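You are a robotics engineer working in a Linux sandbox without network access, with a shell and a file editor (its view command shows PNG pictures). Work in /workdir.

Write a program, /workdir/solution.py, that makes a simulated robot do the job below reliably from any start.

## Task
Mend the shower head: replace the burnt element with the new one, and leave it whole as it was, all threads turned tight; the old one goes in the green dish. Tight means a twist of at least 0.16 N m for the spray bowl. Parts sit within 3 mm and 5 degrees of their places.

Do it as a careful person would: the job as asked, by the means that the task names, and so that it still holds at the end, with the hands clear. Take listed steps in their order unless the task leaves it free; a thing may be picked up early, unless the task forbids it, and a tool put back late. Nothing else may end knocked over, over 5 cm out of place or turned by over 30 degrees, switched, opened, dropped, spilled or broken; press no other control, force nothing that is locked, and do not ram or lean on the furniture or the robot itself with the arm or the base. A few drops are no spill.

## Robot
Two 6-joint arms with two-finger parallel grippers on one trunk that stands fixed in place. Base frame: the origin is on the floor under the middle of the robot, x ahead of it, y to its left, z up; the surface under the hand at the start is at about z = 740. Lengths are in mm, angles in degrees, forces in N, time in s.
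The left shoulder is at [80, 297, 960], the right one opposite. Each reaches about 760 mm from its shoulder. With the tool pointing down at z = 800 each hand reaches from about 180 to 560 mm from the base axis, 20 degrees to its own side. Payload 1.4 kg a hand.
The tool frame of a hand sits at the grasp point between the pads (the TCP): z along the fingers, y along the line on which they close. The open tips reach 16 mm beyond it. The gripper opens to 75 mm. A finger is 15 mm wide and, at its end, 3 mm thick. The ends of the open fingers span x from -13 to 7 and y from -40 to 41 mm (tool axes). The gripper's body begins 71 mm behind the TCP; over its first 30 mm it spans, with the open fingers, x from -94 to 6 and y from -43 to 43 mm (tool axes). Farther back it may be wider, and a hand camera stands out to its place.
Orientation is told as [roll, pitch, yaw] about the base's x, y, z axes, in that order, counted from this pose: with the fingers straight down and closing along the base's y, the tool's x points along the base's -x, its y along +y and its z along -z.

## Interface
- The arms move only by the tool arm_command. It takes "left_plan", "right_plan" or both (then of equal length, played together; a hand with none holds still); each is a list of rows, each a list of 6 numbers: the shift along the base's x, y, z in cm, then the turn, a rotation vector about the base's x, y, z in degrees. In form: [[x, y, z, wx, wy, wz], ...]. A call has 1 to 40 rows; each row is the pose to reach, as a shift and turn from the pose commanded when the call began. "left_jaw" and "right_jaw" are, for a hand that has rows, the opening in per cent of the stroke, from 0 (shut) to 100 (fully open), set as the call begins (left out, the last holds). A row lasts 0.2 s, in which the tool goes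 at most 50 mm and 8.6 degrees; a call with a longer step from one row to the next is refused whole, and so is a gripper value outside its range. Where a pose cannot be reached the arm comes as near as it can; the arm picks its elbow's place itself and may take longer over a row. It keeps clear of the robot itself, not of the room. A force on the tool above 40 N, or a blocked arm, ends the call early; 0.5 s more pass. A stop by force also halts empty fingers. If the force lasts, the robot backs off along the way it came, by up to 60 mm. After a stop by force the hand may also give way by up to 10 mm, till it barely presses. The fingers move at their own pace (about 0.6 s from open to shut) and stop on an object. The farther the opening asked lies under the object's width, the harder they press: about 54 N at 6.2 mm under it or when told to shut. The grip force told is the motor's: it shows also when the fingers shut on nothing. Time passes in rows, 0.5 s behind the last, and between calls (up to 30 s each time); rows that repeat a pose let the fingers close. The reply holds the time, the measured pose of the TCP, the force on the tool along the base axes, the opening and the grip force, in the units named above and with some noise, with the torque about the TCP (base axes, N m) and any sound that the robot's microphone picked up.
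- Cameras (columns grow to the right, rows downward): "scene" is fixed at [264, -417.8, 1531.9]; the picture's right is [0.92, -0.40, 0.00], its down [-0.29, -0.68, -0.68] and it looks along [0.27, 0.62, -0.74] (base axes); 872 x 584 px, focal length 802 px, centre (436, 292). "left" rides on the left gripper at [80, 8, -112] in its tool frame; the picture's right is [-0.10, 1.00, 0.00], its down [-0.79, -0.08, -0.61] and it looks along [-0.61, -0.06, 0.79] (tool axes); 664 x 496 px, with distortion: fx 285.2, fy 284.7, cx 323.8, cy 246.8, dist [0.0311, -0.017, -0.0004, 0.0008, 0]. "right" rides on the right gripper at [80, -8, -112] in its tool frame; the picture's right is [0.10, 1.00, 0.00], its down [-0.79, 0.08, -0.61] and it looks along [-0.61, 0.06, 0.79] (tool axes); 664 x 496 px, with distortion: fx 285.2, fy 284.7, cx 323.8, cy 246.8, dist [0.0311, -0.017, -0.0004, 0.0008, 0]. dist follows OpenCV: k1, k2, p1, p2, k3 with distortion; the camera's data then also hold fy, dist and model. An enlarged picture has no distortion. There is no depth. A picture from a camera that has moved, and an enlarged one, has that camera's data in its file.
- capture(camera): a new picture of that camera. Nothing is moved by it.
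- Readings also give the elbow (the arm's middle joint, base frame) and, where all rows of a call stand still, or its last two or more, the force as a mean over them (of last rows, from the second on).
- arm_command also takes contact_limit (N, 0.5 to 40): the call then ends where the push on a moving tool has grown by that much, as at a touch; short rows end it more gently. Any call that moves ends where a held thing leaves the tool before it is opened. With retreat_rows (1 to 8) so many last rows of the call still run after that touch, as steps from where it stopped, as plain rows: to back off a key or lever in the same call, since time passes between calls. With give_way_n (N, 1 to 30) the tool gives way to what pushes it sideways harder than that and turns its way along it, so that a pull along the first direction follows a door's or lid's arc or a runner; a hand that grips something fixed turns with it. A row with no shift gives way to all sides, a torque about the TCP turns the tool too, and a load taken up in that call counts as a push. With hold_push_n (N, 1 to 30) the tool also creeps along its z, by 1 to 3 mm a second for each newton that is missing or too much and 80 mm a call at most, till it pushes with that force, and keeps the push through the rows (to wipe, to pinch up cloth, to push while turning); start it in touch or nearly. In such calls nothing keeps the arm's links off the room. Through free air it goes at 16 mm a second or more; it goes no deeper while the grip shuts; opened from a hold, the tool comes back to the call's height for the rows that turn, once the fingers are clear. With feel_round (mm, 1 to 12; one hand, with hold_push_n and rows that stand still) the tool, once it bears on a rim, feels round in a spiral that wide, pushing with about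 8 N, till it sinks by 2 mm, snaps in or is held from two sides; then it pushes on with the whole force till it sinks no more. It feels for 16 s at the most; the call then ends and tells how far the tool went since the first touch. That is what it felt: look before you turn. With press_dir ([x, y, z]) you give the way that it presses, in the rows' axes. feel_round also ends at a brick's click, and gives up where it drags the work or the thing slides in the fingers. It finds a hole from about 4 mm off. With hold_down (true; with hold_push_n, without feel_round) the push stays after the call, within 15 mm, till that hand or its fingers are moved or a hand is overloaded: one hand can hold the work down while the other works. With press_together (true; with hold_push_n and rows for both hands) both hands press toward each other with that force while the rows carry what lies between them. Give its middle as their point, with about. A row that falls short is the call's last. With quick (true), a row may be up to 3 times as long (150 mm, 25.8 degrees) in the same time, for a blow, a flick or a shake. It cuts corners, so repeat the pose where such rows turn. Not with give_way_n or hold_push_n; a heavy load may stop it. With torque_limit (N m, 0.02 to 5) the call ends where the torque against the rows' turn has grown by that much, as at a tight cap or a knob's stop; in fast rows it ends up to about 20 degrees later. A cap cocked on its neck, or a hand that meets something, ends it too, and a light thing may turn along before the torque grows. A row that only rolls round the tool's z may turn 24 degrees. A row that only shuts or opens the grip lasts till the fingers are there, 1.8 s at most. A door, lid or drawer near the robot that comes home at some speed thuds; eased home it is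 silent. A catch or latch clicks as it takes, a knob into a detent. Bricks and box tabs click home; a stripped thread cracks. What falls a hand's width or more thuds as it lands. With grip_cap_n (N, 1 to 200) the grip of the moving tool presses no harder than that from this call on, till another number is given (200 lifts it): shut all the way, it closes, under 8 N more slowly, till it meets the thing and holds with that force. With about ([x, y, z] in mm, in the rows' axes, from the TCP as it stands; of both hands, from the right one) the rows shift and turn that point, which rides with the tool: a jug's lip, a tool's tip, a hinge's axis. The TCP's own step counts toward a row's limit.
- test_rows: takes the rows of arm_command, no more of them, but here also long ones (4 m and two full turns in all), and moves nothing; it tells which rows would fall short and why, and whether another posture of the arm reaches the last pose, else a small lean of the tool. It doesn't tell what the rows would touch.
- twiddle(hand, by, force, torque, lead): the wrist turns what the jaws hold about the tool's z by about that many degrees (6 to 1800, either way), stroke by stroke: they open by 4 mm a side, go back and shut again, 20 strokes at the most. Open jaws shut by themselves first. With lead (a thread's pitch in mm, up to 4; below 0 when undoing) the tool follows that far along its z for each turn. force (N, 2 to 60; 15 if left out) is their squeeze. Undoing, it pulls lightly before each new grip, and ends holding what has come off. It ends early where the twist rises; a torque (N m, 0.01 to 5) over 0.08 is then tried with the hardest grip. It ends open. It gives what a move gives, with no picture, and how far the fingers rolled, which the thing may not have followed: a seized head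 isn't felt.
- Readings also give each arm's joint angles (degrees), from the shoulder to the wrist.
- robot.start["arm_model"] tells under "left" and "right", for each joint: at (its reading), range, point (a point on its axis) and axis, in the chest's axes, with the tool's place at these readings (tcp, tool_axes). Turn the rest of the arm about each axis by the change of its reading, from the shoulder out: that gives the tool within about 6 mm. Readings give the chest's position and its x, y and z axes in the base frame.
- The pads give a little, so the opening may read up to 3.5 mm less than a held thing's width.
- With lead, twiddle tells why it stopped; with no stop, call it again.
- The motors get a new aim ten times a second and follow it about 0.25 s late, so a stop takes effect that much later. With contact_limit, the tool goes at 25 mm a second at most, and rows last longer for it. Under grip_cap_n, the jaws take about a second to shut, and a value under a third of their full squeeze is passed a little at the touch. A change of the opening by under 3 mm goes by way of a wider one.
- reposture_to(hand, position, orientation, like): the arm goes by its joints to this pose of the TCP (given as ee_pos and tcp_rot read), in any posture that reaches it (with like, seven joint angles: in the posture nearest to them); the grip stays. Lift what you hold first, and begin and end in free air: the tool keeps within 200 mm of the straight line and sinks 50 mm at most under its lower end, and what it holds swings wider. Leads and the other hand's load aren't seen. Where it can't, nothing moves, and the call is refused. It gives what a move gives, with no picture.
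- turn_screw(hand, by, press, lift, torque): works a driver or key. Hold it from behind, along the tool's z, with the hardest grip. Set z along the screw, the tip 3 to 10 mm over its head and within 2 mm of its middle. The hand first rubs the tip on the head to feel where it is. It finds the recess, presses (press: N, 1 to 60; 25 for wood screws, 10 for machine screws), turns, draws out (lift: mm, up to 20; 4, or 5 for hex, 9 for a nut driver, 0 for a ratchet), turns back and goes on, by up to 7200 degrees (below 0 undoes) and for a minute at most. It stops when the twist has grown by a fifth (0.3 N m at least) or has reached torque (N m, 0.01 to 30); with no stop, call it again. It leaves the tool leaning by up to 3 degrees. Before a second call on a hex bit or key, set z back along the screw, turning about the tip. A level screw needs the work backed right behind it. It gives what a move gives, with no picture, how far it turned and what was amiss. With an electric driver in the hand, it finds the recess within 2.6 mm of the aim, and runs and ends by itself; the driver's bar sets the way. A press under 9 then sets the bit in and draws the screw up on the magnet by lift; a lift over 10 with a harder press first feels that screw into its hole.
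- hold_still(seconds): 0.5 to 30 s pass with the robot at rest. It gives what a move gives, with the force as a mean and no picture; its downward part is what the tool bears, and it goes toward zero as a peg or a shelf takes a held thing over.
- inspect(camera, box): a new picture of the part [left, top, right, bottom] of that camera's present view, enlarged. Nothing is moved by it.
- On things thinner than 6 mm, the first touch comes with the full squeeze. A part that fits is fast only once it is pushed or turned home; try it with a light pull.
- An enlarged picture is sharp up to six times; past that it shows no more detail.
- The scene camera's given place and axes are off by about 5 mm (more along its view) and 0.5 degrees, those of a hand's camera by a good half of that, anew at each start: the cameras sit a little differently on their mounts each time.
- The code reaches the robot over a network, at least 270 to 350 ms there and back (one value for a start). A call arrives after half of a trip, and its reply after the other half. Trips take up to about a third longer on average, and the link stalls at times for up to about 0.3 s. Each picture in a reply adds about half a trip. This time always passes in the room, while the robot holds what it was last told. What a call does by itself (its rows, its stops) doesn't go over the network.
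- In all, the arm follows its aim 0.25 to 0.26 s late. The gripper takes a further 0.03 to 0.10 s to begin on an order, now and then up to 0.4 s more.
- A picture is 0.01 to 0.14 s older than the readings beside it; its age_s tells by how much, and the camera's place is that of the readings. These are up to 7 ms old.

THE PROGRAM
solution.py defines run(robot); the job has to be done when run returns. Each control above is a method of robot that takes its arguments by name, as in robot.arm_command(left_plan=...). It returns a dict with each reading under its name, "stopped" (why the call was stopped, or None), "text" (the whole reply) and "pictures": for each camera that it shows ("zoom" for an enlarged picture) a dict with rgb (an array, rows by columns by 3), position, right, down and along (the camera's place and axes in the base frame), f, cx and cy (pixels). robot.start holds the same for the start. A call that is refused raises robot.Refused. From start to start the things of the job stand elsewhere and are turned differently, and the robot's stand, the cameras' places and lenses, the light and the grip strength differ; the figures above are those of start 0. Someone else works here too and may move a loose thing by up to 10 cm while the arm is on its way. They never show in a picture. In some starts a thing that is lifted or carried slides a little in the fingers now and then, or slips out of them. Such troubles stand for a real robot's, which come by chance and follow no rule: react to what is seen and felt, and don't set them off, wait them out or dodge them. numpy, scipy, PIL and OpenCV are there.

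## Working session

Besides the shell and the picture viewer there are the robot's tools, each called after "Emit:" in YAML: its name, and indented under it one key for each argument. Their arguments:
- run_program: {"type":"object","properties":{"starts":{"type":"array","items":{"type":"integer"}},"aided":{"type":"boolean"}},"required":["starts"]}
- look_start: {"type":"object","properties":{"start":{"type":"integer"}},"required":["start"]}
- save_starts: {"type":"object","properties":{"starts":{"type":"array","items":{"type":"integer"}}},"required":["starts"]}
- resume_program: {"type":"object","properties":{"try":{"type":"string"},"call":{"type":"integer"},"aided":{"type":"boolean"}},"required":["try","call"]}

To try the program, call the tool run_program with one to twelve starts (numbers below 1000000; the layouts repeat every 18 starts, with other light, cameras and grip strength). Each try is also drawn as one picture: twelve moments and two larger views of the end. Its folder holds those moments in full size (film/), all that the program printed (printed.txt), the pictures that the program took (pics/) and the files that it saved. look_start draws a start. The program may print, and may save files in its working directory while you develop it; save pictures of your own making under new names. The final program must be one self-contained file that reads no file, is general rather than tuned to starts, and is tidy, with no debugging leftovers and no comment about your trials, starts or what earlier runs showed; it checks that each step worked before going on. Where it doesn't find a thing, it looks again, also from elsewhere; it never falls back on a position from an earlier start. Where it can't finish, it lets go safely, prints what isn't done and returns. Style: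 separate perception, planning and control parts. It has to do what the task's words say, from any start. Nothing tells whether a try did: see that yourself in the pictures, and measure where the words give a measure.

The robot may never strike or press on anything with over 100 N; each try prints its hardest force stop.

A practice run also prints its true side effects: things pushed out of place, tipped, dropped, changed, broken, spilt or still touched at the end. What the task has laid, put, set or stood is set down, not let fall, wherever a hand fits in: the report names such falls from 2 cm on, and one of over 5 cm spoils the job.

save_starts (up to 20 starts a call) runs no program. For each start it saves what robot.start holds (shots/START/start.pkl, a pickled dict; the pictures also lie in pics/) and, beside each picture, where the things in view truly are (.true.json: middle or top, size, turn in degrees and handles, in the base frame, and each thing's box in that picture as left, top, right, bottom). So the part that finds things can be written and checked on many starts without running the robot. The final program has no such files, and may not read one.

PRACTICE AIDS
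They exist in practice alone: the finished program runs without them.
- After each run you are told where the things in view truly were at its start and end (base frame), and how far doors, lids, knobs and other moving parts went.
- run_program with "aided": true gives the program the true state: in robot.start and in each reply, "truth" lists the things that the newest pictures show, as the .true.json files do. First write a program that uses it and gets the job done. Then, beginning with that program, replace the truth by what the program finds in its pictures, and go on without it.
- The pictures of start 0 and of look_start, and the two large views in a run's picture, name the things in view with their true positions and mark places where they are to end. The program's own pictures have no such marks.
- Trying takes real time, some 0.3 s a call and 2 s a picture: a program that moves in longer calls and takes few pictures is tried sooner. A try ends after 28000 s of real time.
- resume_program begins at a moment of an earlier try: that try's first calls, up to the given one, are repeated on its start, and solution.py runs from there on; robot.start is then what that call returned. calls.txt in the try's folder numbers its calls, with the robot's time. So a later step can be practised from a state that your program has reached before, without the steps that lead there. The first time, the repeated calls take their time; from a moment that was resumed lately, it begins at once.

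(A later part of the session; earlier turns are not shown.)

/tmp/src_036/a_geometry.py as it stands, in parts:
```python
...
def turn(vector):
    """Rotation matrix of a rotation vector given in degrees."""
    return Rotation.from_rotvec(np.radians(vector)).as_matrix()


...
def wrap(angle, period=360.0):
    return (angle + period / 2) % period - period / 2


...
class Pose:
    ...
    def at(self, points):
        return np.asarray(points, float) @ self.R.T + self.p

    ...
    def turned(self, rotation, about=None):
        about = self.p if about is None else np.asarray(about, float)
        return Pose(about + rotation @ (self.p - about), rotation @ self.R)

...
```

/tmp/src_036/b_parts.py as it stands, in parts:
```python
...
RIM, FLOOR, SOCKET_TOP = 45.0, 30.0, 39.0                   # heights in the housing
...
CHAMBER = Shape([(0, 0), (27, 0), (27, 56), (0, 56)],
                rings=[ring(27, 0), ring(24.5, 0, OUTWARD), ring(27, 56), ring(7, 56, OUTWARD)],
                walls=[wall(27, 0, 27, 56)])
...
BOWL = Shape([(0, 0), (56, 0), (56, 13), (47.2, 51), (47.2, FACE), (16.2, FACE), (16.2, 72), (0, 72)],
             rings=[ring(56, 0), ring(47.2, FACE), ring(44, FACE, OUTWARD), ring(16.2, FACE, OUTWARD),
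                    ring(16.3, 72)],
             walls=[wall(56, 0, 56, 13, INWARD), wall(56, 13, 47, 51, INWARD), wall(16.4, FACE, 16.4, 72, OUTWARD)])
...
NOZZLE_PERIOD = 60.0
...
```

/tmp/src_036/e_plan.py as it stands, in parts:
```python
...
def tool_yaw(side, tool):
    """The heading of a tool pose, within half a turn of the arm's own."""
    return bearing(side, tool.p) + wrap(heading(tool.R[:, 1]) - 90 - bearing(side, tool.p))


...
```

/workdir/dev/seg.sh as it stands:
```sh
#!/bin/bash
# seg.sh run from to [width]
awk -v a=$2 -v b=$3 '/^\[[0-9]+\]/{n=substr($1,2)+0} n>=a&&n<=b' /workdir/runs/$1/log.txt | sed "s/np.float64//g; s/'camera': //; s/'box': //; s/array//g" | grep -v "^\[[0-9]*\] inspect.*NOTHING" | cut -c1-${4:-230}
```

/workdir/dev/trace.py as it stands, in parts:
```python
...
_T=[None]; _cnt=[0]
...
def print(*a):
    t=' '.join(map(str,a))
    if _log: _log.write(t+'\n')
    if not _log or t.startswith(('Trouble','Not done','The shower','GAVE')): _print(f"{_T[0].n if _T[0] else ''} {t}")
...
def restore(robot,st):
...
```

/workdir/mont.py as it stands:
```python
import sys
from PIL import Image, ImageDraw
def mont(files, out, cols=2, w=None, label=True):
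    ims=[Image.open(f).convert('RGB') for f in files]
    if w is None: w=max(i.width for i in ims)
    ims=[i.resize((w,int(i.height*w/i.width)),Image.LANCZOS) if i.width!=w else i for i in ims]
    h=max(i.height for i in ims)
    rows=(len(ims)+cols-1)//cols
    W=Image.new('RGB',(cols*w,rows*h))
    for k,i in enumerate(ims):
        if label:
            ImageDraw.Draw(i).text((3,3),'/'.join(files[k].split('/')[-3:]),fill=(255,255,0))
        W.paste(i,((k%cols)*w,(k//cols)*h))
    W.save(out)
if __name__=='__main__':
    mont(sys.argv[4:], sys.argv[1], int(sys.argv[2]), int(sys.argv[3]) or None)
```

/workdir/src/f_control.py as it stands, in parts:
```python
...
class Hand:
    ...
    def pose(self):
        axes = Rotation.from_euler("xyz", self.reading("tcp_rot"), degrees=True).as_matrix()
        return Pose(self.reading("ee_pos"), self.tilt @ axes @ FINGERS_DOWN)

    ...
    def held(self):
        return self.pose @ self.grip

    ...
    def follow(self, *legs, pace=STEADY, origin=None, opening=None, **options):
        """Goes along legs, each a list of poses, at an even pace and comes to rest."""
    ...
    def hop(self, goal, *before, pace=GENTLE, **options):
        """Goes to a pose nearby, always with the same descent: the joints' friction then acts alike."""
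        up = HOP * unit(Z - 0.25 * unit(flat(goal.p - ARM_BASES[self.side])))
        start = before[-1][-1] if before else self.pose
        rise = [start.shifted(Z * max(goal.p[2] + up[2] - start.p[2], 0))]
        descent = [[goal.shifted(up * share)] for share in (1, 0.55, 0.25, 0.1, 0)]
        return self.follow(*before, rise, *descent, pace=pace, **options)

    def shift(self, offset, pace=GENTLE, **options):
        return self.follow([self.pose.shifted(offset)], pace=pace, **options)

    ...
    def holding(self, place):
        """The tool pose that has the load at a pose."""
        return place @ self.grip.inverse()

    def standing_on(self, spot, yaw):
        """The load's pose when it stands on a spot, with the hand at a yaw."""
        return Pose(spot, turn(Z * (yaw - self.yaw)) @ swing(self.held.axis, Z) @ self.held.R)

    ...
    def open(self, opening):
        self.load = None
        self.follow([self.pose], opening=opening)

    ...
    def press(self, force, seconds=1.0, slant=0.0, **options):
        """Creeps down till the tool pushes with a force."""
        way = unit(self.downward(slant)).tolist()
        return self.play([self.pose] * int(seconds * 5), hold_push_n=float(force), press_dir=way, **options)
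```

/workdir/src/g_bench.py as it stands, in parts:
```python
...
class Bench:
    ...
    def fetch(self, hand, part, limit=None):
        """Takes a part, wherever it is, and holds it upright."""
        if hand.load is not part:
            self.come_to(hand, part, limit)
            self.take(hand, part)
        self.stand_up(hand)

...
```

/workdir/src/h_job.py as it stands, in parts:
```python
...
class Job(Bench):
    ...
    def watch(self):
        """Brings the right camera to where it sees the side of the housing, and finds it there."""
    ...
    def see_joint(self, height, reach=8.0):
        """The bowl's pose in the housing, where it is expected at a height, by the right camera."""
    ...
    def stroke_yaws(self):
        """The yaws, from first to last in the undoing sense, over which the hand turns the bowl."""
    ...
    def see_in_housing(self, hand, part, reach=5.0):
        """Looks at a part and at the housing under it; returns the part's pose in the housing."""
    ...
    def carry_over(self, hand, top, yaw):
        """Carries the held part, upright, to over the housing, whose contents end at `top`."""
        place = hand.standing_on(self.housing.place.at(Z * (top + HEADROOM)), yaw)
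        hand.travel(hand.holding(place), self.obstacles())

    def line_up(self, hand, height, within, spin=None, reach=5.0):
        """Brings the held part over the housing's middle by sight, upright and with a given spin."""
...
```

```bash
cd /workdir && dev/seg.sh 039_start105 228 256 260; ls runs/039_start105 | grep -E "fit2(3|4|5)" | tr '\n' ' '
```

```text
[228] t=533.3 arm_ left 8 [ 0.3  0.5 -4.   0.   0.   0. ]  -> p=[475.3, 191.3, 925.5] r=[3.3, -30.8, -13.3] F=[-0.3, 0.8, 1.0] Tz=-0.05 w=33.1 g=37.8 
[229] inspect {'left', [125, 37, 511, 325]}
      fit BOWL p=[478.8 191.5 849.7] d=[ 0.  -0.  -0.2] tilt=[ 0.7 -0.6 57.3] yaw=-154.7 share=0.87 n=302
      dots p=[478.8 191.5 849.9] tilt=[ 0.5 -0.6] yaw=-154.7 share=1.00 n=90
[230] inspect {'right', [205, 102, 421, 264]}
      fit BOWL p=[475.2 198.3 855.1] d=[ 0.4 -0.5  0.1] tilt=[ 0.5 -0.5 57.3] yaw=0.0 share=0.87 n=203
      dots p=[475.1 198.1 855.3] tilt=[ 0.5 -0.5] yaw=-28.8 share=0.48 n=26
      fit HOUSING_SIDE p=[474.9 198.7 757. ] d=[ 0.1 -0.1  0.2] tilt=[-0.   0.  57.3] yaw=-2.3 share=0.54 n=235
    see_in_housing ('spray bowl', ([ 0.2, -0.6, 98.3]), ([ 0.6, -0.5]), -26.5, None)
[231] t=539.3 arm_ left 11 [ -0.9   1.3 -40.3  -0.6  -0.5   0.1]  -> p=[474.9, 193.9, 885.1] r=[3.2, -31.4, -12.9] F=[0.0, 0.7, -0.3] Tz=0.02 w=33.1 g=38.3 
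[232] inspect {'left', [125, 37, 511, 325]}
      fit BOWL p=[478.9 193.6 809.5] d=[ 0.1 -0.  -0.2] tilt=[ 0.1 -0.3 57.3] yaw=-154.4 share=0.85 n=296
      dots p=[478.9 193.6 809.7] tilt=[ 0.  -0.3] yaw=-154.4 share=1.00 n=90
[233] inspect {'right', [225, 105, 401, 237]}
      fit BOWL p=[475.4 199.8 815. ] d=[0.5 1.  0. ] tilt=[ 0.1 -0.2 57.3] yaw=0.0 share=0.85 n=314
      dots p=[475.4 200.  815.1] tilt=[-0.  -0.4] yaw=-28.6 share=1.00 n=97
      fit HOUSING_SIDE p=[474.9 198.5 757.2] d=[ 0.  -0.3  0.4] tilt=[-0.   0.  57.3] yaw=-2.3 share=0.50 n=171
    see_in_housing ('spray bowl', ([ 0.5,  1.5, 57.8]), ([ 0. , -0.4]), -26.4, None)
[234] t=544.3 arm_ left 7 [-0.5 -1.5 -6.8  0.   0.   0. ]  -> p=[473.9, 192.8, 877.2] r=[3.2, -31.3, -13.0] F=[-2.0, 0.8, 0.5] Tz=0.0 w=33.1 g=38.4 
[235] inspect {'left', [125, 37, 511, 325]}
      fit BOWL p=[478.4 192.6 802.1] d=[ 0.  -0.  -0.2] tilt=[ 0.2 -0.5 57.3] yaw=-154.5 share=0.82 n=285
      dots p=[478.3 192.6 802.3] tilt=[ 0.1 -0.5] yaw=-154.5 share=1.00 n=90
[236] inspect {'right', [229, 106, 397, 231]}
      fit BOWL p=[475.  200.1 807.4] d=[0.2 1.3 0.1] tilt=[ 0.2 -0.3 57.3] yaw=0.0 share=0.82 n=320
      dots p=[475.  200.1 807.6] tilt=[ 0.1 -0.4] yaw=-28.6 share=0.99 n=102
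      fit HOUSING_SIDE p=[475.  198.7 756.9] d=[ 0.2 -0.1  0.1] tilt=[ 0.  -0.  57.3] yaw=-2.3 share=0.48 n=132
    see_in_housing ('spray bowl', ([-0.1,  1.4, 50.6]), ([ 0.1, -0.4]), -26.3, None)
[237] t=549.5 arm_ left 9 [-0.  -1.4  0.4  0.   0.   0. ]  -> p=[474.3, 191.0, 878.6] r=[3.1, -31.4, -13.1] F=[-1.0, 1.3, -0.6] Tz=-0.04 w=33.1 g=38.3 
[238] inspect {'left', [125, 37, 511, 325]}
      fit BOWL p=[478.8 191.  803.1] d=[ 0.  -0.  -0.2] tilt=[ 0.2 -0.3 57.3] yaw=-154.6 share=0.82 n=285
      dots p=[478.8 191.  803.3] tilt=[ 0.1 -0.4] yaw=-154.6 share=1.00 n=90
[239] inspect {'right', [228, 106, 397, 232]}
      fit BOWL p=[475.4 199.2 808.6] d=[0.5 0.4 0.2] tilt=[ 0.1 -0.2 57.3] yaw=0.0 share=0.83 n=321
      dots p=[475.4 199.1 808.8] tilt=[ 0.1 -0.3] yaw=-28.6 share=0.99 n=102
      fit HOUSING_SIDE p=[474.9 198.8 757. ] d=[0.1 0.  0.2] tilt=[ 0.  -0.  57.3] yaw=-2.3 share=0.48 n=134
    see_in_housing ('spray bowl', ([ 0.4,  0.3, 51.8]), ([ 0.1, -0.3]), -26.4, None)
[240] t=555.2 arm_ left 10 [0. 0. 0. 0. 0. 0.] {'hold_push_n': 3.0, 'press_dir': [0.0, 0.0, -1.0]} -> p=[473.9, 190.6, 871.1] r=[3.0, -31.3, -13.0] F=[-3.1, 1.4, -4.6] Tz=-0.01 w=33.1 g=38.3 
[241] inspect {'left', [125, 37, 511, 325]}
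      fit BOWL p=[478.2 190.3 796.2] d=[-0.2 -0.  -0.2] tilt=[ 0.4 -0.2 57.3] yaw=-154.6 share=0.84 n=290
      dots p=[478.2 190.3 796.4] tilt=[ 0.3 -0.2] yaw=-154.6 share=1.00 n=90
[242] inspect {'right', [231, 106, 394, 227]}
      fit BOWL p=[474.7 198.9 800.9] d=[-0.1  0.1 -0.8] tilt=[ 0.4 -0.1 57.3] yaw=0.0 share=0.78 n=331
      dots p=[474.7 198.6 801.2] tilt=[ 0.3 -0.2] yaw=-28.6 share=0.99 n=105
      fit HOUSING_SIDE p=[474.4 198.7 757. ] d=[-0.5 -0.1  0.2] tilt=[-0.   0.  57.3] yaw=-2.3 share=0.60 n=132
    see_in_housing ('spray bowl', ([ 0.3, -0.2, 44.2]), ([ 0.4, -0.2]), -26.3, None)
[243] t=563.0 arm_ left 20 [  4.1   3.3   0.   -0.    0.  -90. ]  -> p=[482.6, 193.3, 874.1] r=[3.3, -31.8, -102.3] F=[-3.6, -0.9, 0.8] Tz=0.02 w=33.1 g=38.4 
[244] t=564.5 arm_ left 2 [0. 0. 0. 0. 0. 0.] {'left_jaw': 76.0} -> p=[482.2, 193.8, 874.2] r=[3.4, -31.8, -102.6] F=[-1.9, -0.4, 0.1] Tz=-0.02 w=57.1 g=0.0 
[245] t=571.7 arm_ left 32 [ -2.9  -8.   19.2  -2.6   4.9 146. ]  -> p=[477.8, 186.0, 895.3] r=[-0.5, -30.4, 44.8] F=[-0.3, -0.6, 1.9] Tz=-0.03 w=57.1 g=0.0 
[246] inspect {'left', [134, 18, 503, 293]}
      fit BOWL p=[483.3 183.9 783.7] d=[  1.   -4.9 -15.4] tilt=[ 3.9  3.4 57.1] yaw=116.4 share=0.15 n=60
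      dots p=[479.1 183.7 784. ] tilt=[4.9 3.6] yaw=141.4 share=0.02 n=2
[247] inspect {'left', [90, 0, 549, 343]}
      fit BOWL p=[477.9 190.7 778.8] d=[ -4.4   1.9 -20.3] tilt=[ 3.7  1.4 57.2] yaw=116.3 share=0.26 n=88
      dots p=[478.  185.6 777.9] tilt=[2.8 3.5] yaw=116.4 share=0.04 n=4
Trouble: the spray bowl isn't where it was
[248] t=579.7 arm_ right 23 [-235.6 -483.6  -38.3   -2.9   37.4 -125.5] {'right_jaw': 100.0} -> p=[167.3, -499.2, 959.9] r=[0.3, -5.8, -59.0] F=[0.2, -2.1, 0.7] Tz=0.02 w=75.0 g=0.1 
[249] t=584.4 arm_ left 19 [-312.7  314.2   65.3  -19.8   15.9   15.1] {'left_jaw': 100.0} -> p=[166.4, 500.0, 958.2] r=[0.0, -5.2, 61.2] F=[-0.5, 0.6, 0.1] Tz=0.05 w=75.1 g=0.1 
[250] capture {'scene'}
[251] inspect {'scene', [313, 237, 542, 390]}
      resting BOWL at [472.4 178.2 752. ] p=[472.1 180.6 745.3] tilt=[-0.9 -2.2 57.3] share=0.19 n=87
[252] inspect {'scene', [309, 213, 545, 371]}
      resting BOWL at [477.8 190.4 788. ] p=[476.8 184.  776. ] tilt=[ 2.1 -0.1 57.3] share=0.22 n=106
[253] t=597.6 arm_ left 13 [ 283.  -162.     5.     2.7   -4.2  -55.6]  -> p=[449.5, 335.2, 963.5] r=[-0.6, -10.1, 4.5] F=[-2.2, -2.0, -1.5] Tz=0.01 w=75.1 g=0.0 
[254] capture {'left'}
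[255] inspect {'left', [2, 16, 273, 219]}
      resting BOWL at [462.2 159.9 752. ] p=[442.1 204.8 805.6] tilt=[ 28.3 -49.7  -3.2] share=0.20 n=54
[256] inspect {'left', [20, 44, 305, 256]}
      resting BOWL at [477.8 190.4 788. ] p=[465.1 236.4 824.9] tilt=[ -6.6 -56.8  -4. ] share=0.18 n=48
fit230_096_BOWL.jpg fit230_097_HOUSING_SIDE.jpg fit232_098_BOWL.jpg fit233_099_BOWL.jpg fit233_100_HOUSING_SIDE.jpg fit235_101_BOWL.jpg fit236_102_BOWL.jpg fit236_103_HOUSING_SIDE.jpg fit238_104_BOWL.jpg fit239_105_BOWL.jpg fit239_106_HOUSING_SIDE.jpg fit241_107_BOWL.jpg fit242_108_BOWL.jpg fit242_109_HOUSING_SIDE.jpg fit246_110_BOWL.jpg fit247_111_BOWL.jpg fit251_112_resting.jpg fit252_113_resting.jpg fit255_114_resting.jpg fit256_115_resting.jpg 
```

```bash
cd /workdir && R=runs/039_start105; python mont.py pics/m.png 3 600 $R/fit241_107_BOWL.jpg $R/fit242_109_HOUSING_SIDE.jpg $R/fit246_110_BOWL.jpg $R/fit247_111_BOWL.jpg $R/fit252_113_resting.jpg $R/fit256_115_resting.jpg; ls $R | grep -v "^fit" ; ls $R/film; grep -n "TRUE\|true" $R/printed.txt | tail -3 | cut -c1-600
```

```text
calls.txt
film
film.png
log.txt
pics
printed.txt
solution.py
state_discard_burnt.txt
state_insert_new.txt
state_prepare.txt
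state_refit_chamber.txt
state_remove_bowl.txt
state_remove_chamber.txt
00_0s.png
01_47s.png
02_105s.png
03_226s.png
04_353s.png
05_523s.png
06_665s.png
07_756s.png
08_852s.png
09_1036s.png
10_1205s.png
11_1336s.png
```

View /workdir/pics/m.png

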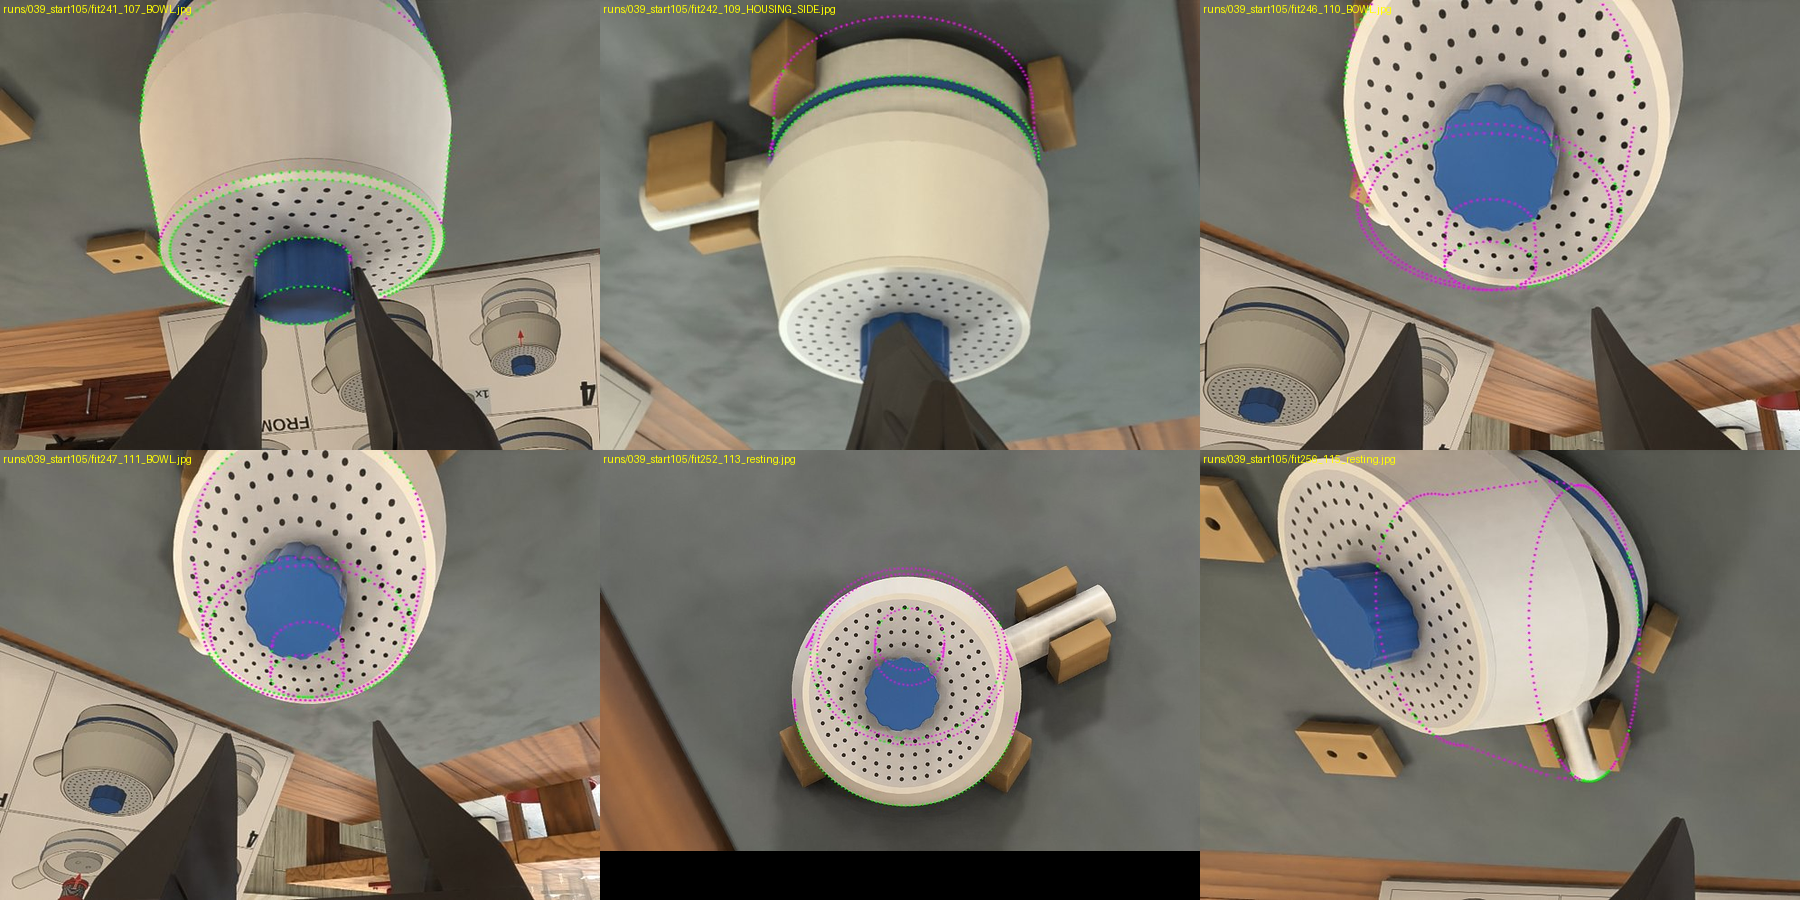

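```bash
cd /workdir && cat > dev/firstturn.py <<'EOF'
import re,os,sys,glob
for run in sorted(os.listdir('runs')):
    if not run.startswith(tuple(sys.argv[1:])): continue
    f=f'runs/{run}/log.txt'
    if not os.path.exists(f): continue
    L=open(f).read().split('\n')
    idx=[i for i,l in enumerate(L) if l.startswith('##### refit_bowl')]
    if not idx: continue
    S=L[idx[0]:]
    for i,l in enumerate(S):
        if "'hold_push_n': 3.0" in l:
            print('==',run)
            n=0
            for m in S[i:]:
                if 'arm_' in m:
                    print('   ',re.sub(r"\{'hold_push.*?\}",'PRESS',m)[:190]); n+=1
                    if n==4: break
                elif 'see_in_housing' in m: print('      ',m.replace('array','')[:100])
            for m in S[i+12:i+30]:
                if 'fit BOWL' in m and 'tilt' in m: print('      ',m[:120]); break
            break
EOF
python dev/firstturn.py 039
```

```text
== 039_start101
    [262] t=641.9 arm_ left 10 [0. 0. 0. 0. 0. 0.] PRESS -> p=[522.4, 139.3, 872.6] r=[-1.3, -33.3, -18.8] F=[-2.4, 1.7, 2.1] Tz=0.0 w=33.2 g=35.9 
           see_in_housing ('spray bowl', ([ 0.1,  0.2, 43.4]), ([-0.1, -0.1]), -30.7, None)
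    [265] t=648.7 arm_ left 17 [  3.8   2.8   0.    0.   -0.  -75. ]  -> p=[528.4, 141.6, 873.7] r=[-1.6, -32.9, -93.5] F=[-5.4, 0.0, -0.4] Tz=0.06 w=33.2 g=36.4 
    [266] t=650.6 arm_ left 2 [0. 0. 0. 0. 0. 0.] {'left_jaw': 76.0} -> p=[528.4, 141.8, 874.2] r=[-1.5, -32.9, -93.7] F=[-1.1, 0.8, 0.8] Tz=-0.03 w=57.0 g=0.0 
    [267] t=657.7 arm_ left 31 [ -3.6  -6.6  18.    1.2  -1.6 135.4]  -> p=[522.6, 133.4, 891.1] r=[0.5, -33.7, 39.2] F=[-1.9, 1.6, -0.3] Tz=-0.03 w=57.0 g=0.1 
             fit BOWL p=[526.5 139.1 795.1] d=[-1.5  1.1 -2.8] tilt=[-0.3 -0.2 57.3] yaw=-103.3 share=0.72 n=283
== 039_start102
    [258] t=599.9 arm_ left 10 [0. 0. 0. 0. 0. 0.] PRESS -> p=[473.7, 188.8, 873.9] r=[-1.8, -33.2, -12.4] F=[-2.5, 0.2, -3.0] Tz=-0.02 w=33.0 g=36.4 
           see_in_housing ('spray bowl', ([ 0.1,  0.3, 43.2]), ([ 0.1, -0. ]), 27.2, None)
    [261] t=607.2 arm_ left 20 [  3.3   1.9   0.    0.    0.  -90. ]  -> p=[479.8, 191.0, 876.8] r=[-1.6, -33.5, -101.8] F=[-5.6, -0.2, -1.2] Tz=0.05 w=33.0 g=36.0 
    [262] t=609.1 arm_ left 2 [0. 0. 0. 0. 0. 0.] {'left_jaw': 76.0} -> p=[479.8, 190.7, 877.1] r=[-1.4, -33.5, -102.1] F=[-0.3, -0.1, 0.3] Tz=0.04 w=57.0 g=0.0 
    [263] t=616.7 arm_ left 33 [ -4.   -5.3  18.9   2.5  -1.7 147.7]  -> p=[474.1, 183.7, 897.0] r=[0.9, -33.6, 43.7] F=[-0.6, 0.0, 1.9] Tz=-0.02 w=57.0 g=0.1 
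             fit BOWL p=[479.5 176.9 796. ] d=[  0.7 -11.5  -5.8] tilt=[ 1.4  2.1 57.2] yaw=63.4 share=0.17 n=66
== 039_start103
    [245] t=576.7 arm_ left 10 [0. 0. 0. 0. 0. 0.] PRESS -> p=[524.0, 142.1, 868.7] r=[3.2, -30.0, -14.7] F=[-3.7, 1.7, 1.4] Tz=0.02 w=33.1 g=39.9 
           see_in_housing ('spray bowl', ([ 0.1,  0.3, 43.4]), ([-0. , -0.3]), -25.3, None)
    [248] t=583.9 arm_ left 18 [  3.2   3.1   0.   -0.    0.  -80. ]  -> p=[524.8, 145.3, 869.9] r=[1.6, -30.6, -92.1] F=[-6.9, 1.2, -1.2] Tz=0.05 w=33.1 g=39.9 
    [249] t=585.5 arm_ left 2 [0. 0. 0. 0. 0. 0.] {'left_jaw': 76.0} -> p=[527.1, 145.1, 871.0] r=[2.5, -30.7, -93.5] F=[-5.5, 1.3, -0.3] Tz=0.07 w=56.8 g=0.1 
    [250] t=592.6 arm_ left 31 [ -5.2  -6.2  17.1  -3.7   3.7 133.3]  -> p=[523.4, 140.0, 887.1] r=[-0.3, -29.7, 40.5] F=[3.5, -1.9, -0.2] Tz=-0.02 w=56.8 g=0.1 
             fit BOWL p=[526.1 141.8 794. ] d=[1.  0.1 0.2] tilt=[ 0.5  0.2 57.3] yaw=130.6 share=0.63 n=252
== 039_start104
    [254] t=574.4 arm_ left 10 [0. 0. 0. 0. 0. 0.] PRESS -> p=[522.5, 35.8, 886.8] r=[-2.4, -41.2, -23.0] F=[-2.6, 2.8, -0.7] Tz=-0.01 w=32.8 g=33.2 ['stops so far: 1']
           see_in_housing ('spray bowl', ([-0.3,  0.1, 43.6]), ([ 0.8, -0.5]), 24.8, None)
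    [257] t=581.1 arm_ left 16 [  1.8   1.3   0.    0.    0.  -70. ]  -> p=[527.0, 39.9, 884.8] r=[-2.1, -40.0, -92.0] F=[-7.4, 1.9, -3.1] Tz=0.08 w=32.8 g=33.5 ['stops so far: 1']
    [258] t=583.0 arm_ left 2 [0. 0. 0. 0. 0. 0.] {'left_jaw': 76.0} -> p=[527.1, 39.9, 884.9] r=[-2.1, -39.9, -92.0] F=[0.5, 0.4, 0.5] Tz=0.02 w=56.7 g=0.1 ['stops so far: 1']
    [259] t=589.7 arm_ left 29 [ -4.1  -5.2   8.7   5.6   4.9 123.4]  -> p=[520.1, 32.4, 898.4] r=[-0.3, -35.7, 29.3] F=[-0.6, 0.1, 0.3] Tz=0.05 w=56.7 g=0.1 ['stops so far: 1']
             fit BOWL p=[527.5  37.3 799.2] d=[ 0.8  0.5 -0.1] tilt=[-1.3 -0.  57.3] yaw=79.9 share=0.75 n=294
== 039_start105
    [240] t=555.2 arm_ left 10 [0. 0. 0. 0. 0. 0.] PRESS -> p=[473.9, 190.6, 871.1] r=[3.0, -31.3, -13.0] F=[-3.1, 1.4, -4.6] Tz=-0.01 w=33.1 g=38.3 
           see_in_housing ('spray bowl', ([ 0.3, -0.2, 44.2]), ([ 0.4, -0.2]), -26.3, None)
    [243] t=563.0 arm_ left 20 [  4.1   3.3   0.   -0.    0.  -90. ]  -> p=[482.6, 193.3, 874.1] r=[3.3, -31.8, -102.3] F=[-3.6, -0.9, 0.8] Tz=0.02 w=33.1 g=38.4 
    [244] t=564.5 arm_ left 2 [0. 0. 0. 0. 0. 0.] {'left_jaw': 76.0} -> p=[482.2, 193.8, 874.2] r=[3.4, -31.8, -102.6] F=[-1.9, -0.4, 0.1] Tz=-0.02 w=57.1 g=0.0 
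    [245] t=571.7 arm_ left 32 [ -2.9  -8.   19.2  -2.6   4.9 146. ]  -> p=[477.8, 186.0, 895.3] r=[-0.5, -30.4, 44.8] F=[-0.3, -0.6, 1.9] Tz=-0.03 w=57.1 g=0.0 
             fit BOWL p=[483.3 183.9 783.7] d=[  1.   -4.9 -15.4] tilt=[ 3.9  3.4 57.1] yaw=116.4 share=0.15 n=60
== 039_start106
    [274] t=658.8 arm_ left 10 [0. 0. 0. 0. 0. 0.] PRESS -> p=[472.5, 237.5, 877.0] r=[3.9, -39.8, -5.7] F=[-1.9, 1.0, -3.5] Tz=0.03 w=33.0 g=36.2 
           see_in_housing ('spray bowl', ([-0.3, -0.4, 44. ]), ([ 0.7, -0.3]), 27.9, None)
    [277] t=666.2 arm_ left 20 [  3.9   4.3   0.   -0.   -0.  -90. ]  -> p=[479.5, 245.7, 876.5] r=[3.3, -38.8, -94.4] F=[-5.1, -0.5, -3.9] Tz=0.01 w=33.0 g=36.2 
    [278] t=668.1 arm_ left 2 [0. 0. 0. 0. 0. 0.] {'left_jaw': 76.0} -> p=[479.2, 242.2, 878.3] r=[3.7, -40.2, -95.0] F=[-2.0, -0.3, -0.7] Tz=0.02 w=56.8 g=0.1 
    [279] t=675.6 arm_ left 33 [ -2.4  -5.1  17.3   3.7  14.3 143.7]  -> p=[475.7, 237.0, 898.9] r=[1.8, -29.8, 50.7] F=[0.7, -0.7, 1.4] Tz=0.03 w=56.8 g=0.0 
             fit BOWL p=[469.8 235.2 797. ] d=[-9.7 -5.2 -4.3] tilt=[ 1.8  1.2 57.3] yaw=118.4 share=0.67 n=285
== 039_start107
    [247] t=574.5 arm_ left 10 [0. 0. 0. 0. 0. 0.] PRESS -> p=[471.1, 186.5, 875.6] r=[-1.2, -33.2, -11.2] F=[-2.4, 0.7, -3.8] Tz=-0.03 w=32.9 g=37.3 
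           see_in_housing ('spray bowl', ([ 0.5,  0.2, 43.6]), ([ 0.2, -0.1]), -29.0, None)
    [250] t=581.8 arm_ left 20 [  4.4   3.2   0.   -0.    0.  -90. ]  -> p=[480.4, 190.5, 879.0] r=[-1.0, -33.4, -100.7] F=[-3.3, 0.0, -0.7] Tz=0.0 w=32.9 g=36.7 
    [251] t=583.3 arm_ left 2 [0. 0. 0. 0. 0. 0.] {'left_jaw': 76.0} -> p=[479.6, 190.3, 879.5] r=[-1.0, -33.8, -101.0] F=[-4.7, 0.1, -0.4] Tz=0.05 w=56.8 g=0.0 
    [252] t=590.6 arm_ left 32 [ -3.3  -6.8  19.3   3.3  -0.9 146.1]  -> p=[473.5, 181.9, 899.9] r=[1.6, -33.0, 42.9] F=[-0.5, -0.8, 0.9] Tz=-0.03 w=56.8 g=0.0 
             fit BOWL p=[480.6 178.6 794.6] d=[ 1.2 -7.9 -9.9] tilt=[ 2.4  1.  57.2] yaw=63.6 share=0.20 n=80
== 039_start108
    [245] t=573.5 arm_ left 10 [0. 0. 0. 0. 0. 0.] PRESS -> p=[521.1, 190.2, 876.2] r=[-2.3, -31.0, -7.2] F=[-3.7, 0.7, -0.8] Tz=0.0 w=33.3 g=31.4 
           see_in_housing ('spray bowl', ([-0. ,  0.1, 43.6]), ([ 0.3, -0.4]), -29.7, None)
    [248] t=581.0 arm_ left 19 [  4.9   5.    0.   -0.    0.  -85. ]  -> p=[527.1, 195.1, 878.5] r=[-3.2, -30.5, -90.6] F=[-5.7, 0.3, -0.1] Tz=0.08 w=33.3 g=30.3 
    [249] t=582.5 arm_ left 2 [0. 0. 0. 0. 0. 0.] {'left_jaw': 76.0} -> p=[526.4, 194.9, 878.1] r=[-3.2, -30.9, -90.9] F=[1.4, 0.3, 0.8] Tz=0.03 w=56.8 g=0.0 
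    [250] t=589.6 arm_ left 31 [ -2.4  -8.   13.9   0.2  -4.7 139.1]  -> p=[522.9, 185.5, 893.2] r=[-0.5, -34.0, 45.8] F=[0.3, 0.3, 1.6] Tz=-0.04 w=56.8 g=0.1 
             fit BOWL p=[529.3 193.2 794.3] d=[ 2.4  3.2 -3.4] tilt=[-1.2 -0.2 57.3] yaw=66.1 share=0.77 n=302
== 039_start109
    [277] t=646.9 arm_ left 10 [0. 0. 0. 0. 0. 0.] PRESS -> p=[522.3, 139.2, 875.1] r=[-1.2, -33.1, -16.3] F=[0.0, 0.5, -0.2] Tz=0.02 w=32.8 g=39.6 
           see_in_housing ('spray bowl', ([-0. , -0. , 43.7]), ([ 0. , -0.3]), -27.4, None)
    [280] t=653.5 arm_ left 17 [  3.3   3.2   0.    0.   -0.  -75. ]  -> p=[530.1, 142.8, 876.4] r=[-0.9, -33.0, -90.5] F=[-5.7, 0.4, -3.1] Tz=0.09 w=32.8 g=39.2 
    [281] t=654.9 arm_ left 2 [0. 0. 0. 0. 0. 0.] {'left_jaw': 76.0} -> p=[529.5, 140.7, 878.5] r=[-1.0, -33.6, -90.9] F=[-5.8, 0.6, -1.2] Tz=0.04 w=56.7 g=0.0 
    [282] t=661.8 arm_ left 30 [ -2.7  -4.5  16.1   1.9  -0.4 132.3]  -> p=[524.7, 135.2, 893.6] r=[0.6, -33.1, 39.7] F=[0.1, -0.5, 0.7] Tz=-0.02 w=56.7 g=0.0 
             fit BOWL p=[523.1 139.8 795.3] d=[-6.9  0.8 -5. ] tilt=[ 0.8  0.2 57.3] yaw=135.5 share=0.75 n=302
== 039_start110
    [278] t=647.0 arm_ left 10 [0. 0. 0. 0. 0. 0.] PRESS -> p=[523.3, 240.1, 880.1] r=[0.5, -36.0, -9.3] F=[-2.5, 0.0, -1.7] Tz=0.0 w=33.2 g=31.6 
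           see_in_housing ('spray bowl', ([ 0.1,  0.3, 43.3]), ([ 0. , -0.1]), 27.1, None)
    [281] t=653.5 arm_ left 17 [  3.1   3.1   0.   -0.    0.  -75. ]  -> p=[530.4, 248.4, 878.2] r=[0.9, -34.4, -83.9] F=[-4.9, -0.8, -3.8] Tz=0.09 w=33.2 g=32.3 
    [282] t=654.9 arm_ left 2 [0. 0. 0. 0. 0. 0.] {'left_jaw': 76.0} -> p=[530.5, 243.0, 883.1] r=[0.6, -36.0, -84.2] F=[-5.2, 0.4, 0.1] Tz=0.01 w=57.0 g=0.0 
    [283] t=661.9 arm_ left 31 [ -2.6  -1.8  14.8   5.3   2.9 136.2]  -> p=[526.2, 240.6, 898.8] r=[4.4, -33.4, 49.6] F=[-1.3, 0.6, 0.2] Tz=0.01 w=57.0 g=0.1 
             fit BOWL p=[524.3 238.  799.8] d=[-6.2 -6.6 -3.8] tilt=[ 0.5 -0.  57.3] yaw=-104.4 share=0.66 n=281
== 039_start111
    [254] t=578.2 arm_ left 10 [0. 0. 0. 0. 0. 0.] PRESS -> p=[522.8, 98.8, 868.6] r=[-9.1, -36.7, -21.5] F=[-3.9, 2.0, -2.8] Tz=0.01 w=33.0 g=34.1 
           see_in_housing ('spray bowl', ([ 0.2,  0.3, 43.2]), ([ 0.1, -0.1]), -31.0, None)
    [257] t=584.6 arm_ left 16 [  4.5   2.3   0.   -0.   -0.  -70. ]  -> p=[514.8, 103.3, 864.5] r=[-14.3, -36.2, -87.1] F=[4.4, -2.3, -5.3] Tz=0.07 w=33.0 g=33.9 
    [258] t=586.0 arm_ left 2 [0. 0. 0. 0. 0. 0.] {'left_jaw': 76.0} -> p=[527.0, 99.1, 872.1] r=[-9.1, -37.7, -91.5] F=[0.5, 0.0, 4.2] Tz=0.01 w=56.8 g=0.2 
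    [259] t=587.0 arm_ left 33 [-16.8  -2.   11.3   3.4  -1.9 133.1]  -> p=[527.0, 99.1, 872.2] r=[-9.0, -37.7, -91.5] F=[0.2, 0.4, 3.0] Tz=0.01 w=56.8 g=0.2 ['left hand out of reach, approached
             fit BOWL p=[525.1 100.4 801.3] d=[11.6  0.8 12.2] tilt=[ 0.4  2.1 57.3] yaw=87.3 share=0.33 n=123
== 039_start112
    [240] t=560.0 arm_ left 10 [0. 0. 0. 0. 0. 0.] PRESS -> p=[473.7, 139.0, 875.7] r=[2.7, -32.6, -20.5] F=[-3.9, 1.9, -2.4] Tz=-0.01 w=33.0 g=33.7 
           see_in_housing ('spray bowl', ([-0.1, -0. , 43.7]), ([ 0.1, -0.4]), -29.6, None)
    [243] t=567.2 arm_ left 19 [  4.   3.   0.   0.  -0. -85.]  -> p=[480.9, 144.2, 875.4] r=[2.1, -31.9, -104.1] F=[-3.8, 0.2, -3.4] Tz=0.07 w=33.0 g=33.5 
    [244] t=568.7 arm_ left 2 [0. 0. 0. 0. 0. 0.] {'left_jaw': 76.0} -> p=[480.4, 141.9, 876.5] r=[2.4, -33.0, -104.6] F=[-1.0, 0.3, -1.3] Tz=0.02 w=57.2 g=0.0 
    [245] t=576.0 arm_ left 32 [ -3.6  -4.5  17.8   1.1   3.5 142.1]  -> p=[477.2, 137.8, 897.5] r=[2.1, -31.0, 36.9] F=[-0.6, 0.3, 1.8] Tz=-0.01 w=57.2 g=0.2 
             fit BOWL p=[471.  138.8 797.8] d=[-9.1 -1.2 -2.2] tilt=[ 1.7  0.6 57.3] yaw=124.0 share=0.55 n=231
```

```bash
cd /workdir && cat build.py; ls dev; cat dev/trace.py 2>/dev/null | head -120; cat /tmp/sub.py
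```

```text
"""build.py [driver.py [state file]] : concatenates the sources into solution.py"""
import sys,glob
s=''.join(open(f).read() for f in sorted(glob.glob('/workdir/src/*.py')))
if len(sys.argv)>1:
    s+=open('/workdir/dev/trace.py').read()
    if len(sys.argv)>2: s+='STATE='+open(sys.argv[2]).read()+'\n'
    s+=open(sys.argv[1]).read()
open('/workdir/solution.py','w').write(s); compile(s,'solution.py','exec')
dishtest.py
dishtest2.py
e1.py
e2.py
e3.py
e4.py
e5.py
e6.py
e7.py
e8.py
e9.py
firstturn.py
fitdims.py
full.py
holes2.py
holetest.py
ik.py
ik2.py
insdata.py
lib0.py
models0.py
off.py
pins2.py
plantest.py
presses.py
probe.py
probe2.py
probe3.py
pv.py
rect.py
rev.py
seg.sh
t_blue.py
t_hunt.py
t_ins.py
t_seat.py
trace.py
vu.py
x1.py
x2.py


# ---------------- development only ----------------
import pickle as _pk, base64 as _b64, time as _tm
from PIL import Image as _Im
np.set_printoptions(precision=1,suppress=True,linewidth=200)
class Tracer:
    def __init__(s,robot):
        s._r=robot; s.start=robot.start; s.Refused=robot.Refused; s.n=0; s.truth={}; s.job=None; s.t=0
    def __getattr__(s,name):
        def f(**kw):
            r=getattr(s._r,name)(**kw); s.n+=1; _T[0]=s
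            t=r.get('truth')
            if t is not None: s.truth={o['name']:o for o in (t['things'] if isinstance(t,dict) else t)}
            if 'time' in r and name not in('capture','inspect'):
                s.t=r['time']
                h=kw.get('hand') or ('left' if 'left_plan' in kw or 'right_plan' not in kw else 'right')
                plan=kw.get(h+'_plan'); o={k:v for k,v in kw.items() if not k.endswith('_plan')}
                ex=[l for l in r['text'].split('\n') if not l.startswith(("left joints","right joints",'left_','right_','time','chest'))]
                print(f"[{s.n}] t={r['time']} {name[:4]} {h} {len(plan) if plan else ''} {np.array(plan[-1])*[10,10,10,1,1,1] if plan else ''} {o or ''} -> p={r[h+'_ee_pos']} r={r[h+'_tcp_rot']} F={r[h+'_wrist_force']} Tz={r[h+'_torque'][2]} w={r[h+'_width']} g={r[h+'_grasp_force']} {ex or ''}")
            else: print(f"[{s.n}] {name} {kw}")
            return r
        return f
_T=[None]; _cnt=[0]
def tr(*names):
    T=_T[0].truth
    if T: print('      TRUE',[(n,T[n]['centre'],T[n]['yaw'],T[n]['tilt']) for n in T if 'centre' in T[n] and any(k in n for k in names)])
def _name(shape):
    return next((k for k,v in globals().items() if v is shape and k.isupper()),'shape')
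def _draw(view,shape,pose,others,tag):
    im=view.rgb.copy()
    p,px,n,sg=visible_edges(view,shape,pose,others)
    if len(p):
        o,c=nearest_edges(view,px,n,sg,2.5)
        for u,oo,cc in zip(px,o,c): cv2.circle(im,tuple(np.round(u*16).astype(int).tolist()),12,(0,255,0) if abs(oo)<1.2 and cc>.05 else (255,0,255),-1,cv2.LINE_AA,4)
    _cnt[0]+=1
    _Im.fromarray(im).save(f'fit{_T[0].n:03d}_{_cnt[0]:03d}_{tag}.jpg',quality=85)
_locate=locate
def locate(view,shape,guess,reach,others=(),**kw):
    f=_locate(view,shape,guess,reach,others,**kw)
    print(f"      fit {_name(shape)} p={f.pose.p} d={f.pose.p-guess.p} tilt={f.pose.axis*57.3} yaw={f.pose.yaw:.1f} share={f.share:.2f} n={f.count:.0f}")
    if DRAW: _draw(view,shape,f.pose,others,_name(shape))
    return f
_noz=fit_nozzles
def fit_nozzles(view,pose):
    f=_noz(view,pose)
    print(f"      dots p={f.pose.p} tilt={f.pose.axis[:2]*57.3} yaw={f.pose.yaw:.1f} share={f.share:.2f} n={f.count:.0f}")
    return f
_pins=fit_pins
def fit_pins(view,pose):
    f=_pins(view,pose)
    print(f"      pins yaw={f.pose.yaw:.1f} share={f.share:.2f} n={f.count:.0f}")
    return f
_holes=fit_holes
def fit_holes(view,pose):
    f=_holes(view,pose)
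    print(f"      holes yaw={f.yaw:.1f} from {pose.yaw:.1f}")
    return f
_log=open('log.txt','w',buffering=1) if 'R0' not in globals() and 'OFFLINE' not in globals() else None
_print=print
def print(*a):
    t=' '.join(map(str,a))
    if _log: _log.write(t+'\n')
    if not _log or t.startswith(('Trouble','Not done','The shower','GAVE')): _print(f"{_T[0].n if _T[0] else ''} {t}")
DRAW=True
_SH={k:v for k,v in globals().items() if isinstance(v,Shape)}
def _enc(o,job):
    if isinstance(o,Pose): return ('P',o.p.tolist(),o.R.tolist())
    if isinstance(o,np.ndarray): return ('A',o.tolist())
    if isinstance(o,Part): return ('part',(job.parts+[job.housing]).index(o))
    if isinstance(o,(list,tuple)): return ('L',[_enc(x,job) for x in o])
    if isinstance(o,(bool,str,type(None))): return ('V',o)
    if isinstance(o,(int,float,np.number)): return ('V',float(o))
    return None
def _dec(e,job):
    return {'P':lambda:Pose(e[1],e[2]),'A':lambda:np.array(e[1]),'part':lambda:(job.parts+[job.housing])[e[1]],'L':lambda:[_dec(x,job) for x in e[1]],'V':lambda:e[1]}[e[0]]()
def checkpoint(job,tag):
    job.rig.call('hold_still',seconds=0.5)
    st={'job':{k:_enc(v,job) for k,v in vars(job).items() if k not in('parts','bowl','chamber','burnt','new','housing','hands') and _enc(v,job)},
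        'places':[_enc(p.place,job) for p in job.parts+[job.housing]],
        'hands':{h.side:{k:_enc(v,job) for k,v in vars(h).items() if _enc(v,job)} for h in (job.left,job.right)},
        'wide':{k:(v.f,v.centre.tolist(),v.size.tolist(),_enc(v.camera,job)) for k,v in job.rig.wide.items()},'n':job.rig.robot.n,'tag':tag}
    open(f'state_{tag}.txt','w').write(repr(st)); print(f'=== checkpoint {tag} at call {job.rig.robot.n}')
def restore(robot,st):
    job=Job.__new__(Job); R=Tracer(robot); R.n=st['n']; _T[0]=R
    def rig_init(s,robot):
        s.robot=robot; s.readings=dict(robot.start); s.wide={}; s.sounds=''
        for k,(f,c,sz,cam) in st['wide'].items():
            v=View.__new__(View); v.f,v.centre,v.size,v.camera=f,np.array(c),np.array(sz),_dec(cam,None); s.wide[k]=v
    Rig.__init__=rig_init; job.__init__(R)
    for k,e in st['job'].items(): setattr(job,k,_dec(e,job))
    for p,e in zip(job.parts+[job.housing],st['places']): p.place=_dec(e,job)
    for h in (job.left,job.right):
        for k,e in st['hands'][h.side].items(): setattr(h,k,_dec(e,job))
    return job
def _f(f): return f if '/' in f else '/workdir/src/'+{'a':'a_geometry','b':'b_models','p':'b_parts','c':'c_view','d':'d_find','e':'e_plan','f':'f_control','g':'g_bench','h':'h_job'}[f]+'.py'
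def sub(f,a,b):
    f=_f(f); s=open(f).read(); assert s.count(a)==1,(f,a,s.count(a)); open(f,'w').write(s.replace(a,b))
def between(f,a,b,new):
    f=_f(f); s=open(f).read(); i=s.index(a); k=s.index(b,i); open(f,'w').write(s[:i]+new+s[k:])
```

```bash
cd /workdir && cp -r src /tmp/src_039 && cat > dev/probe4.py <<'EOF'
exec_full=None
def look(j,tag):
    j.right.look(j.watched.at(Z*50),90)
    T=_T[0].truth
    b,h=T['spray bowl'] if 'spray bowl' in T else [v for k,v in T.items() if 'bowl' in k][0],[v for k,v in T.items() if 'housing' in k][0]
    print(f"   >>> {tag}: bowl {b['centre']} yaw {b['yaw']} tilt {b['tilt']} housing {h['centre']} yaw {h['yaw']} tilt {h['tilt']}")
    return h['centre'][2]>778
def run(robot):
    j=restore(robot,STATE); hand,bowl=j.left,j.bowl
    middle = j.stroke_yaws()[2]
    j.watch()
    wanted = middle - wrap(j.bowl_spin - bowl.place.yaw)
    j.fetch(hand, bowl, lambda tool: 12 - min(abs(wrap(tool_yaw(hand.side, tool) - wanted)), 30) / 8)
    yaw = middle + wrap(hand.yaw + j.bowl_spin - hand.held.yaw - middle, NOZZLE_PERIOD)
    j.carry_over(hand, FLOOR + CHAMBER.height, yaw)
    j.line_up(hand, 98, 8.0, reach=20)
    for dy,ang,push in ((0,0,0),(0,10,3),(0,25,3),(0,50,3),(0,90,3),(40,25,3),(-30,25,3),(0,90,2)):
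        print('#####',dy,ang,push)
        hand.hop(hand.holding(hand.standing_on(j.housing.place.at(Z * 58), yaw+dy)))
        j.line_up(hand, 51, 1.0)
        hand.press(3, 2.0)
        j.see_in_housing(hand,bowl); look(j,'pressed')
        if ang:
            axis=hand.held.p
            hand.follow([hand.pose.turned(turn(-Z*a),axis) for a in np.arange(0,ang+1,5)],hold_push_n=float(push),press_dir=[0,0,-1.0])
            print('   seen',j.see_joint(44).p); look(j,'turned')
        hand.shift(Z*14)
        caught=look(j,'lifted')
        if caught:
            hand.shift(-Z*14)
            axis=hand.held.p
            hand.follow([hand.pose.turned(turn(Z*a),axis) for a in np.arange(0,ang+21,5)])
            hand.shift(Z*14)
            if look(j,'undone'): print('still caught'); return
        j.see_in_housing(hand,bowl,12)
EOF
python build.py dev/probe4.py runs/039_start105/state_refit_chamber.txt
```

```text
(no output)
```

Emit:
resume_program:
  try: "039_start105"
  call: 207
  aided: true

```text
start 105: the program ran to its end; ended at 834 s after 188 calls; force stops 0; side effects: shower bowl is still touched; picture: runs/040_start105/film.png
truly, at the start (base frame, mm): new element middle [532.0, 87.0, 776.0], turned 104.0 degrees; spray bowl middle [475.0, 190.0, 824.0], turned -90.0 degrees; scrap dish top [475.0, -75.0, 756.0], turned -90.0 degrees; shower housing middle [506.0, 190.0, 774.0], turned -90.0 degrees; green dish middle [475.0, -75.0, 763.0], turned -90.0 degrees; shower work board middle [535.0, 190.0, 761.0], turned -90.0 degrees
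truly, at the end (base frame, mm): spray bowl middle [480.0, 185.0, 839.0], turned 96.0 degrees; burnt element middle [462.0, -79.0, 772.0], turned -114.0 degrees; scrap dish top [475.0, -75.0, 756.0], turned -90.0 degrees; shower housing middle [506.0, 191.0, 774.0], turned -90.0 degrees; shower work board middle [535.0, 190.0, 761.0], turned -90.0 degrees; green dish middle [475.0, -75.0, 763.0], turned -90.0 degrees; shower leaflet middle [829.0, 196.0, 873.0], turned -89.0 degrees
```

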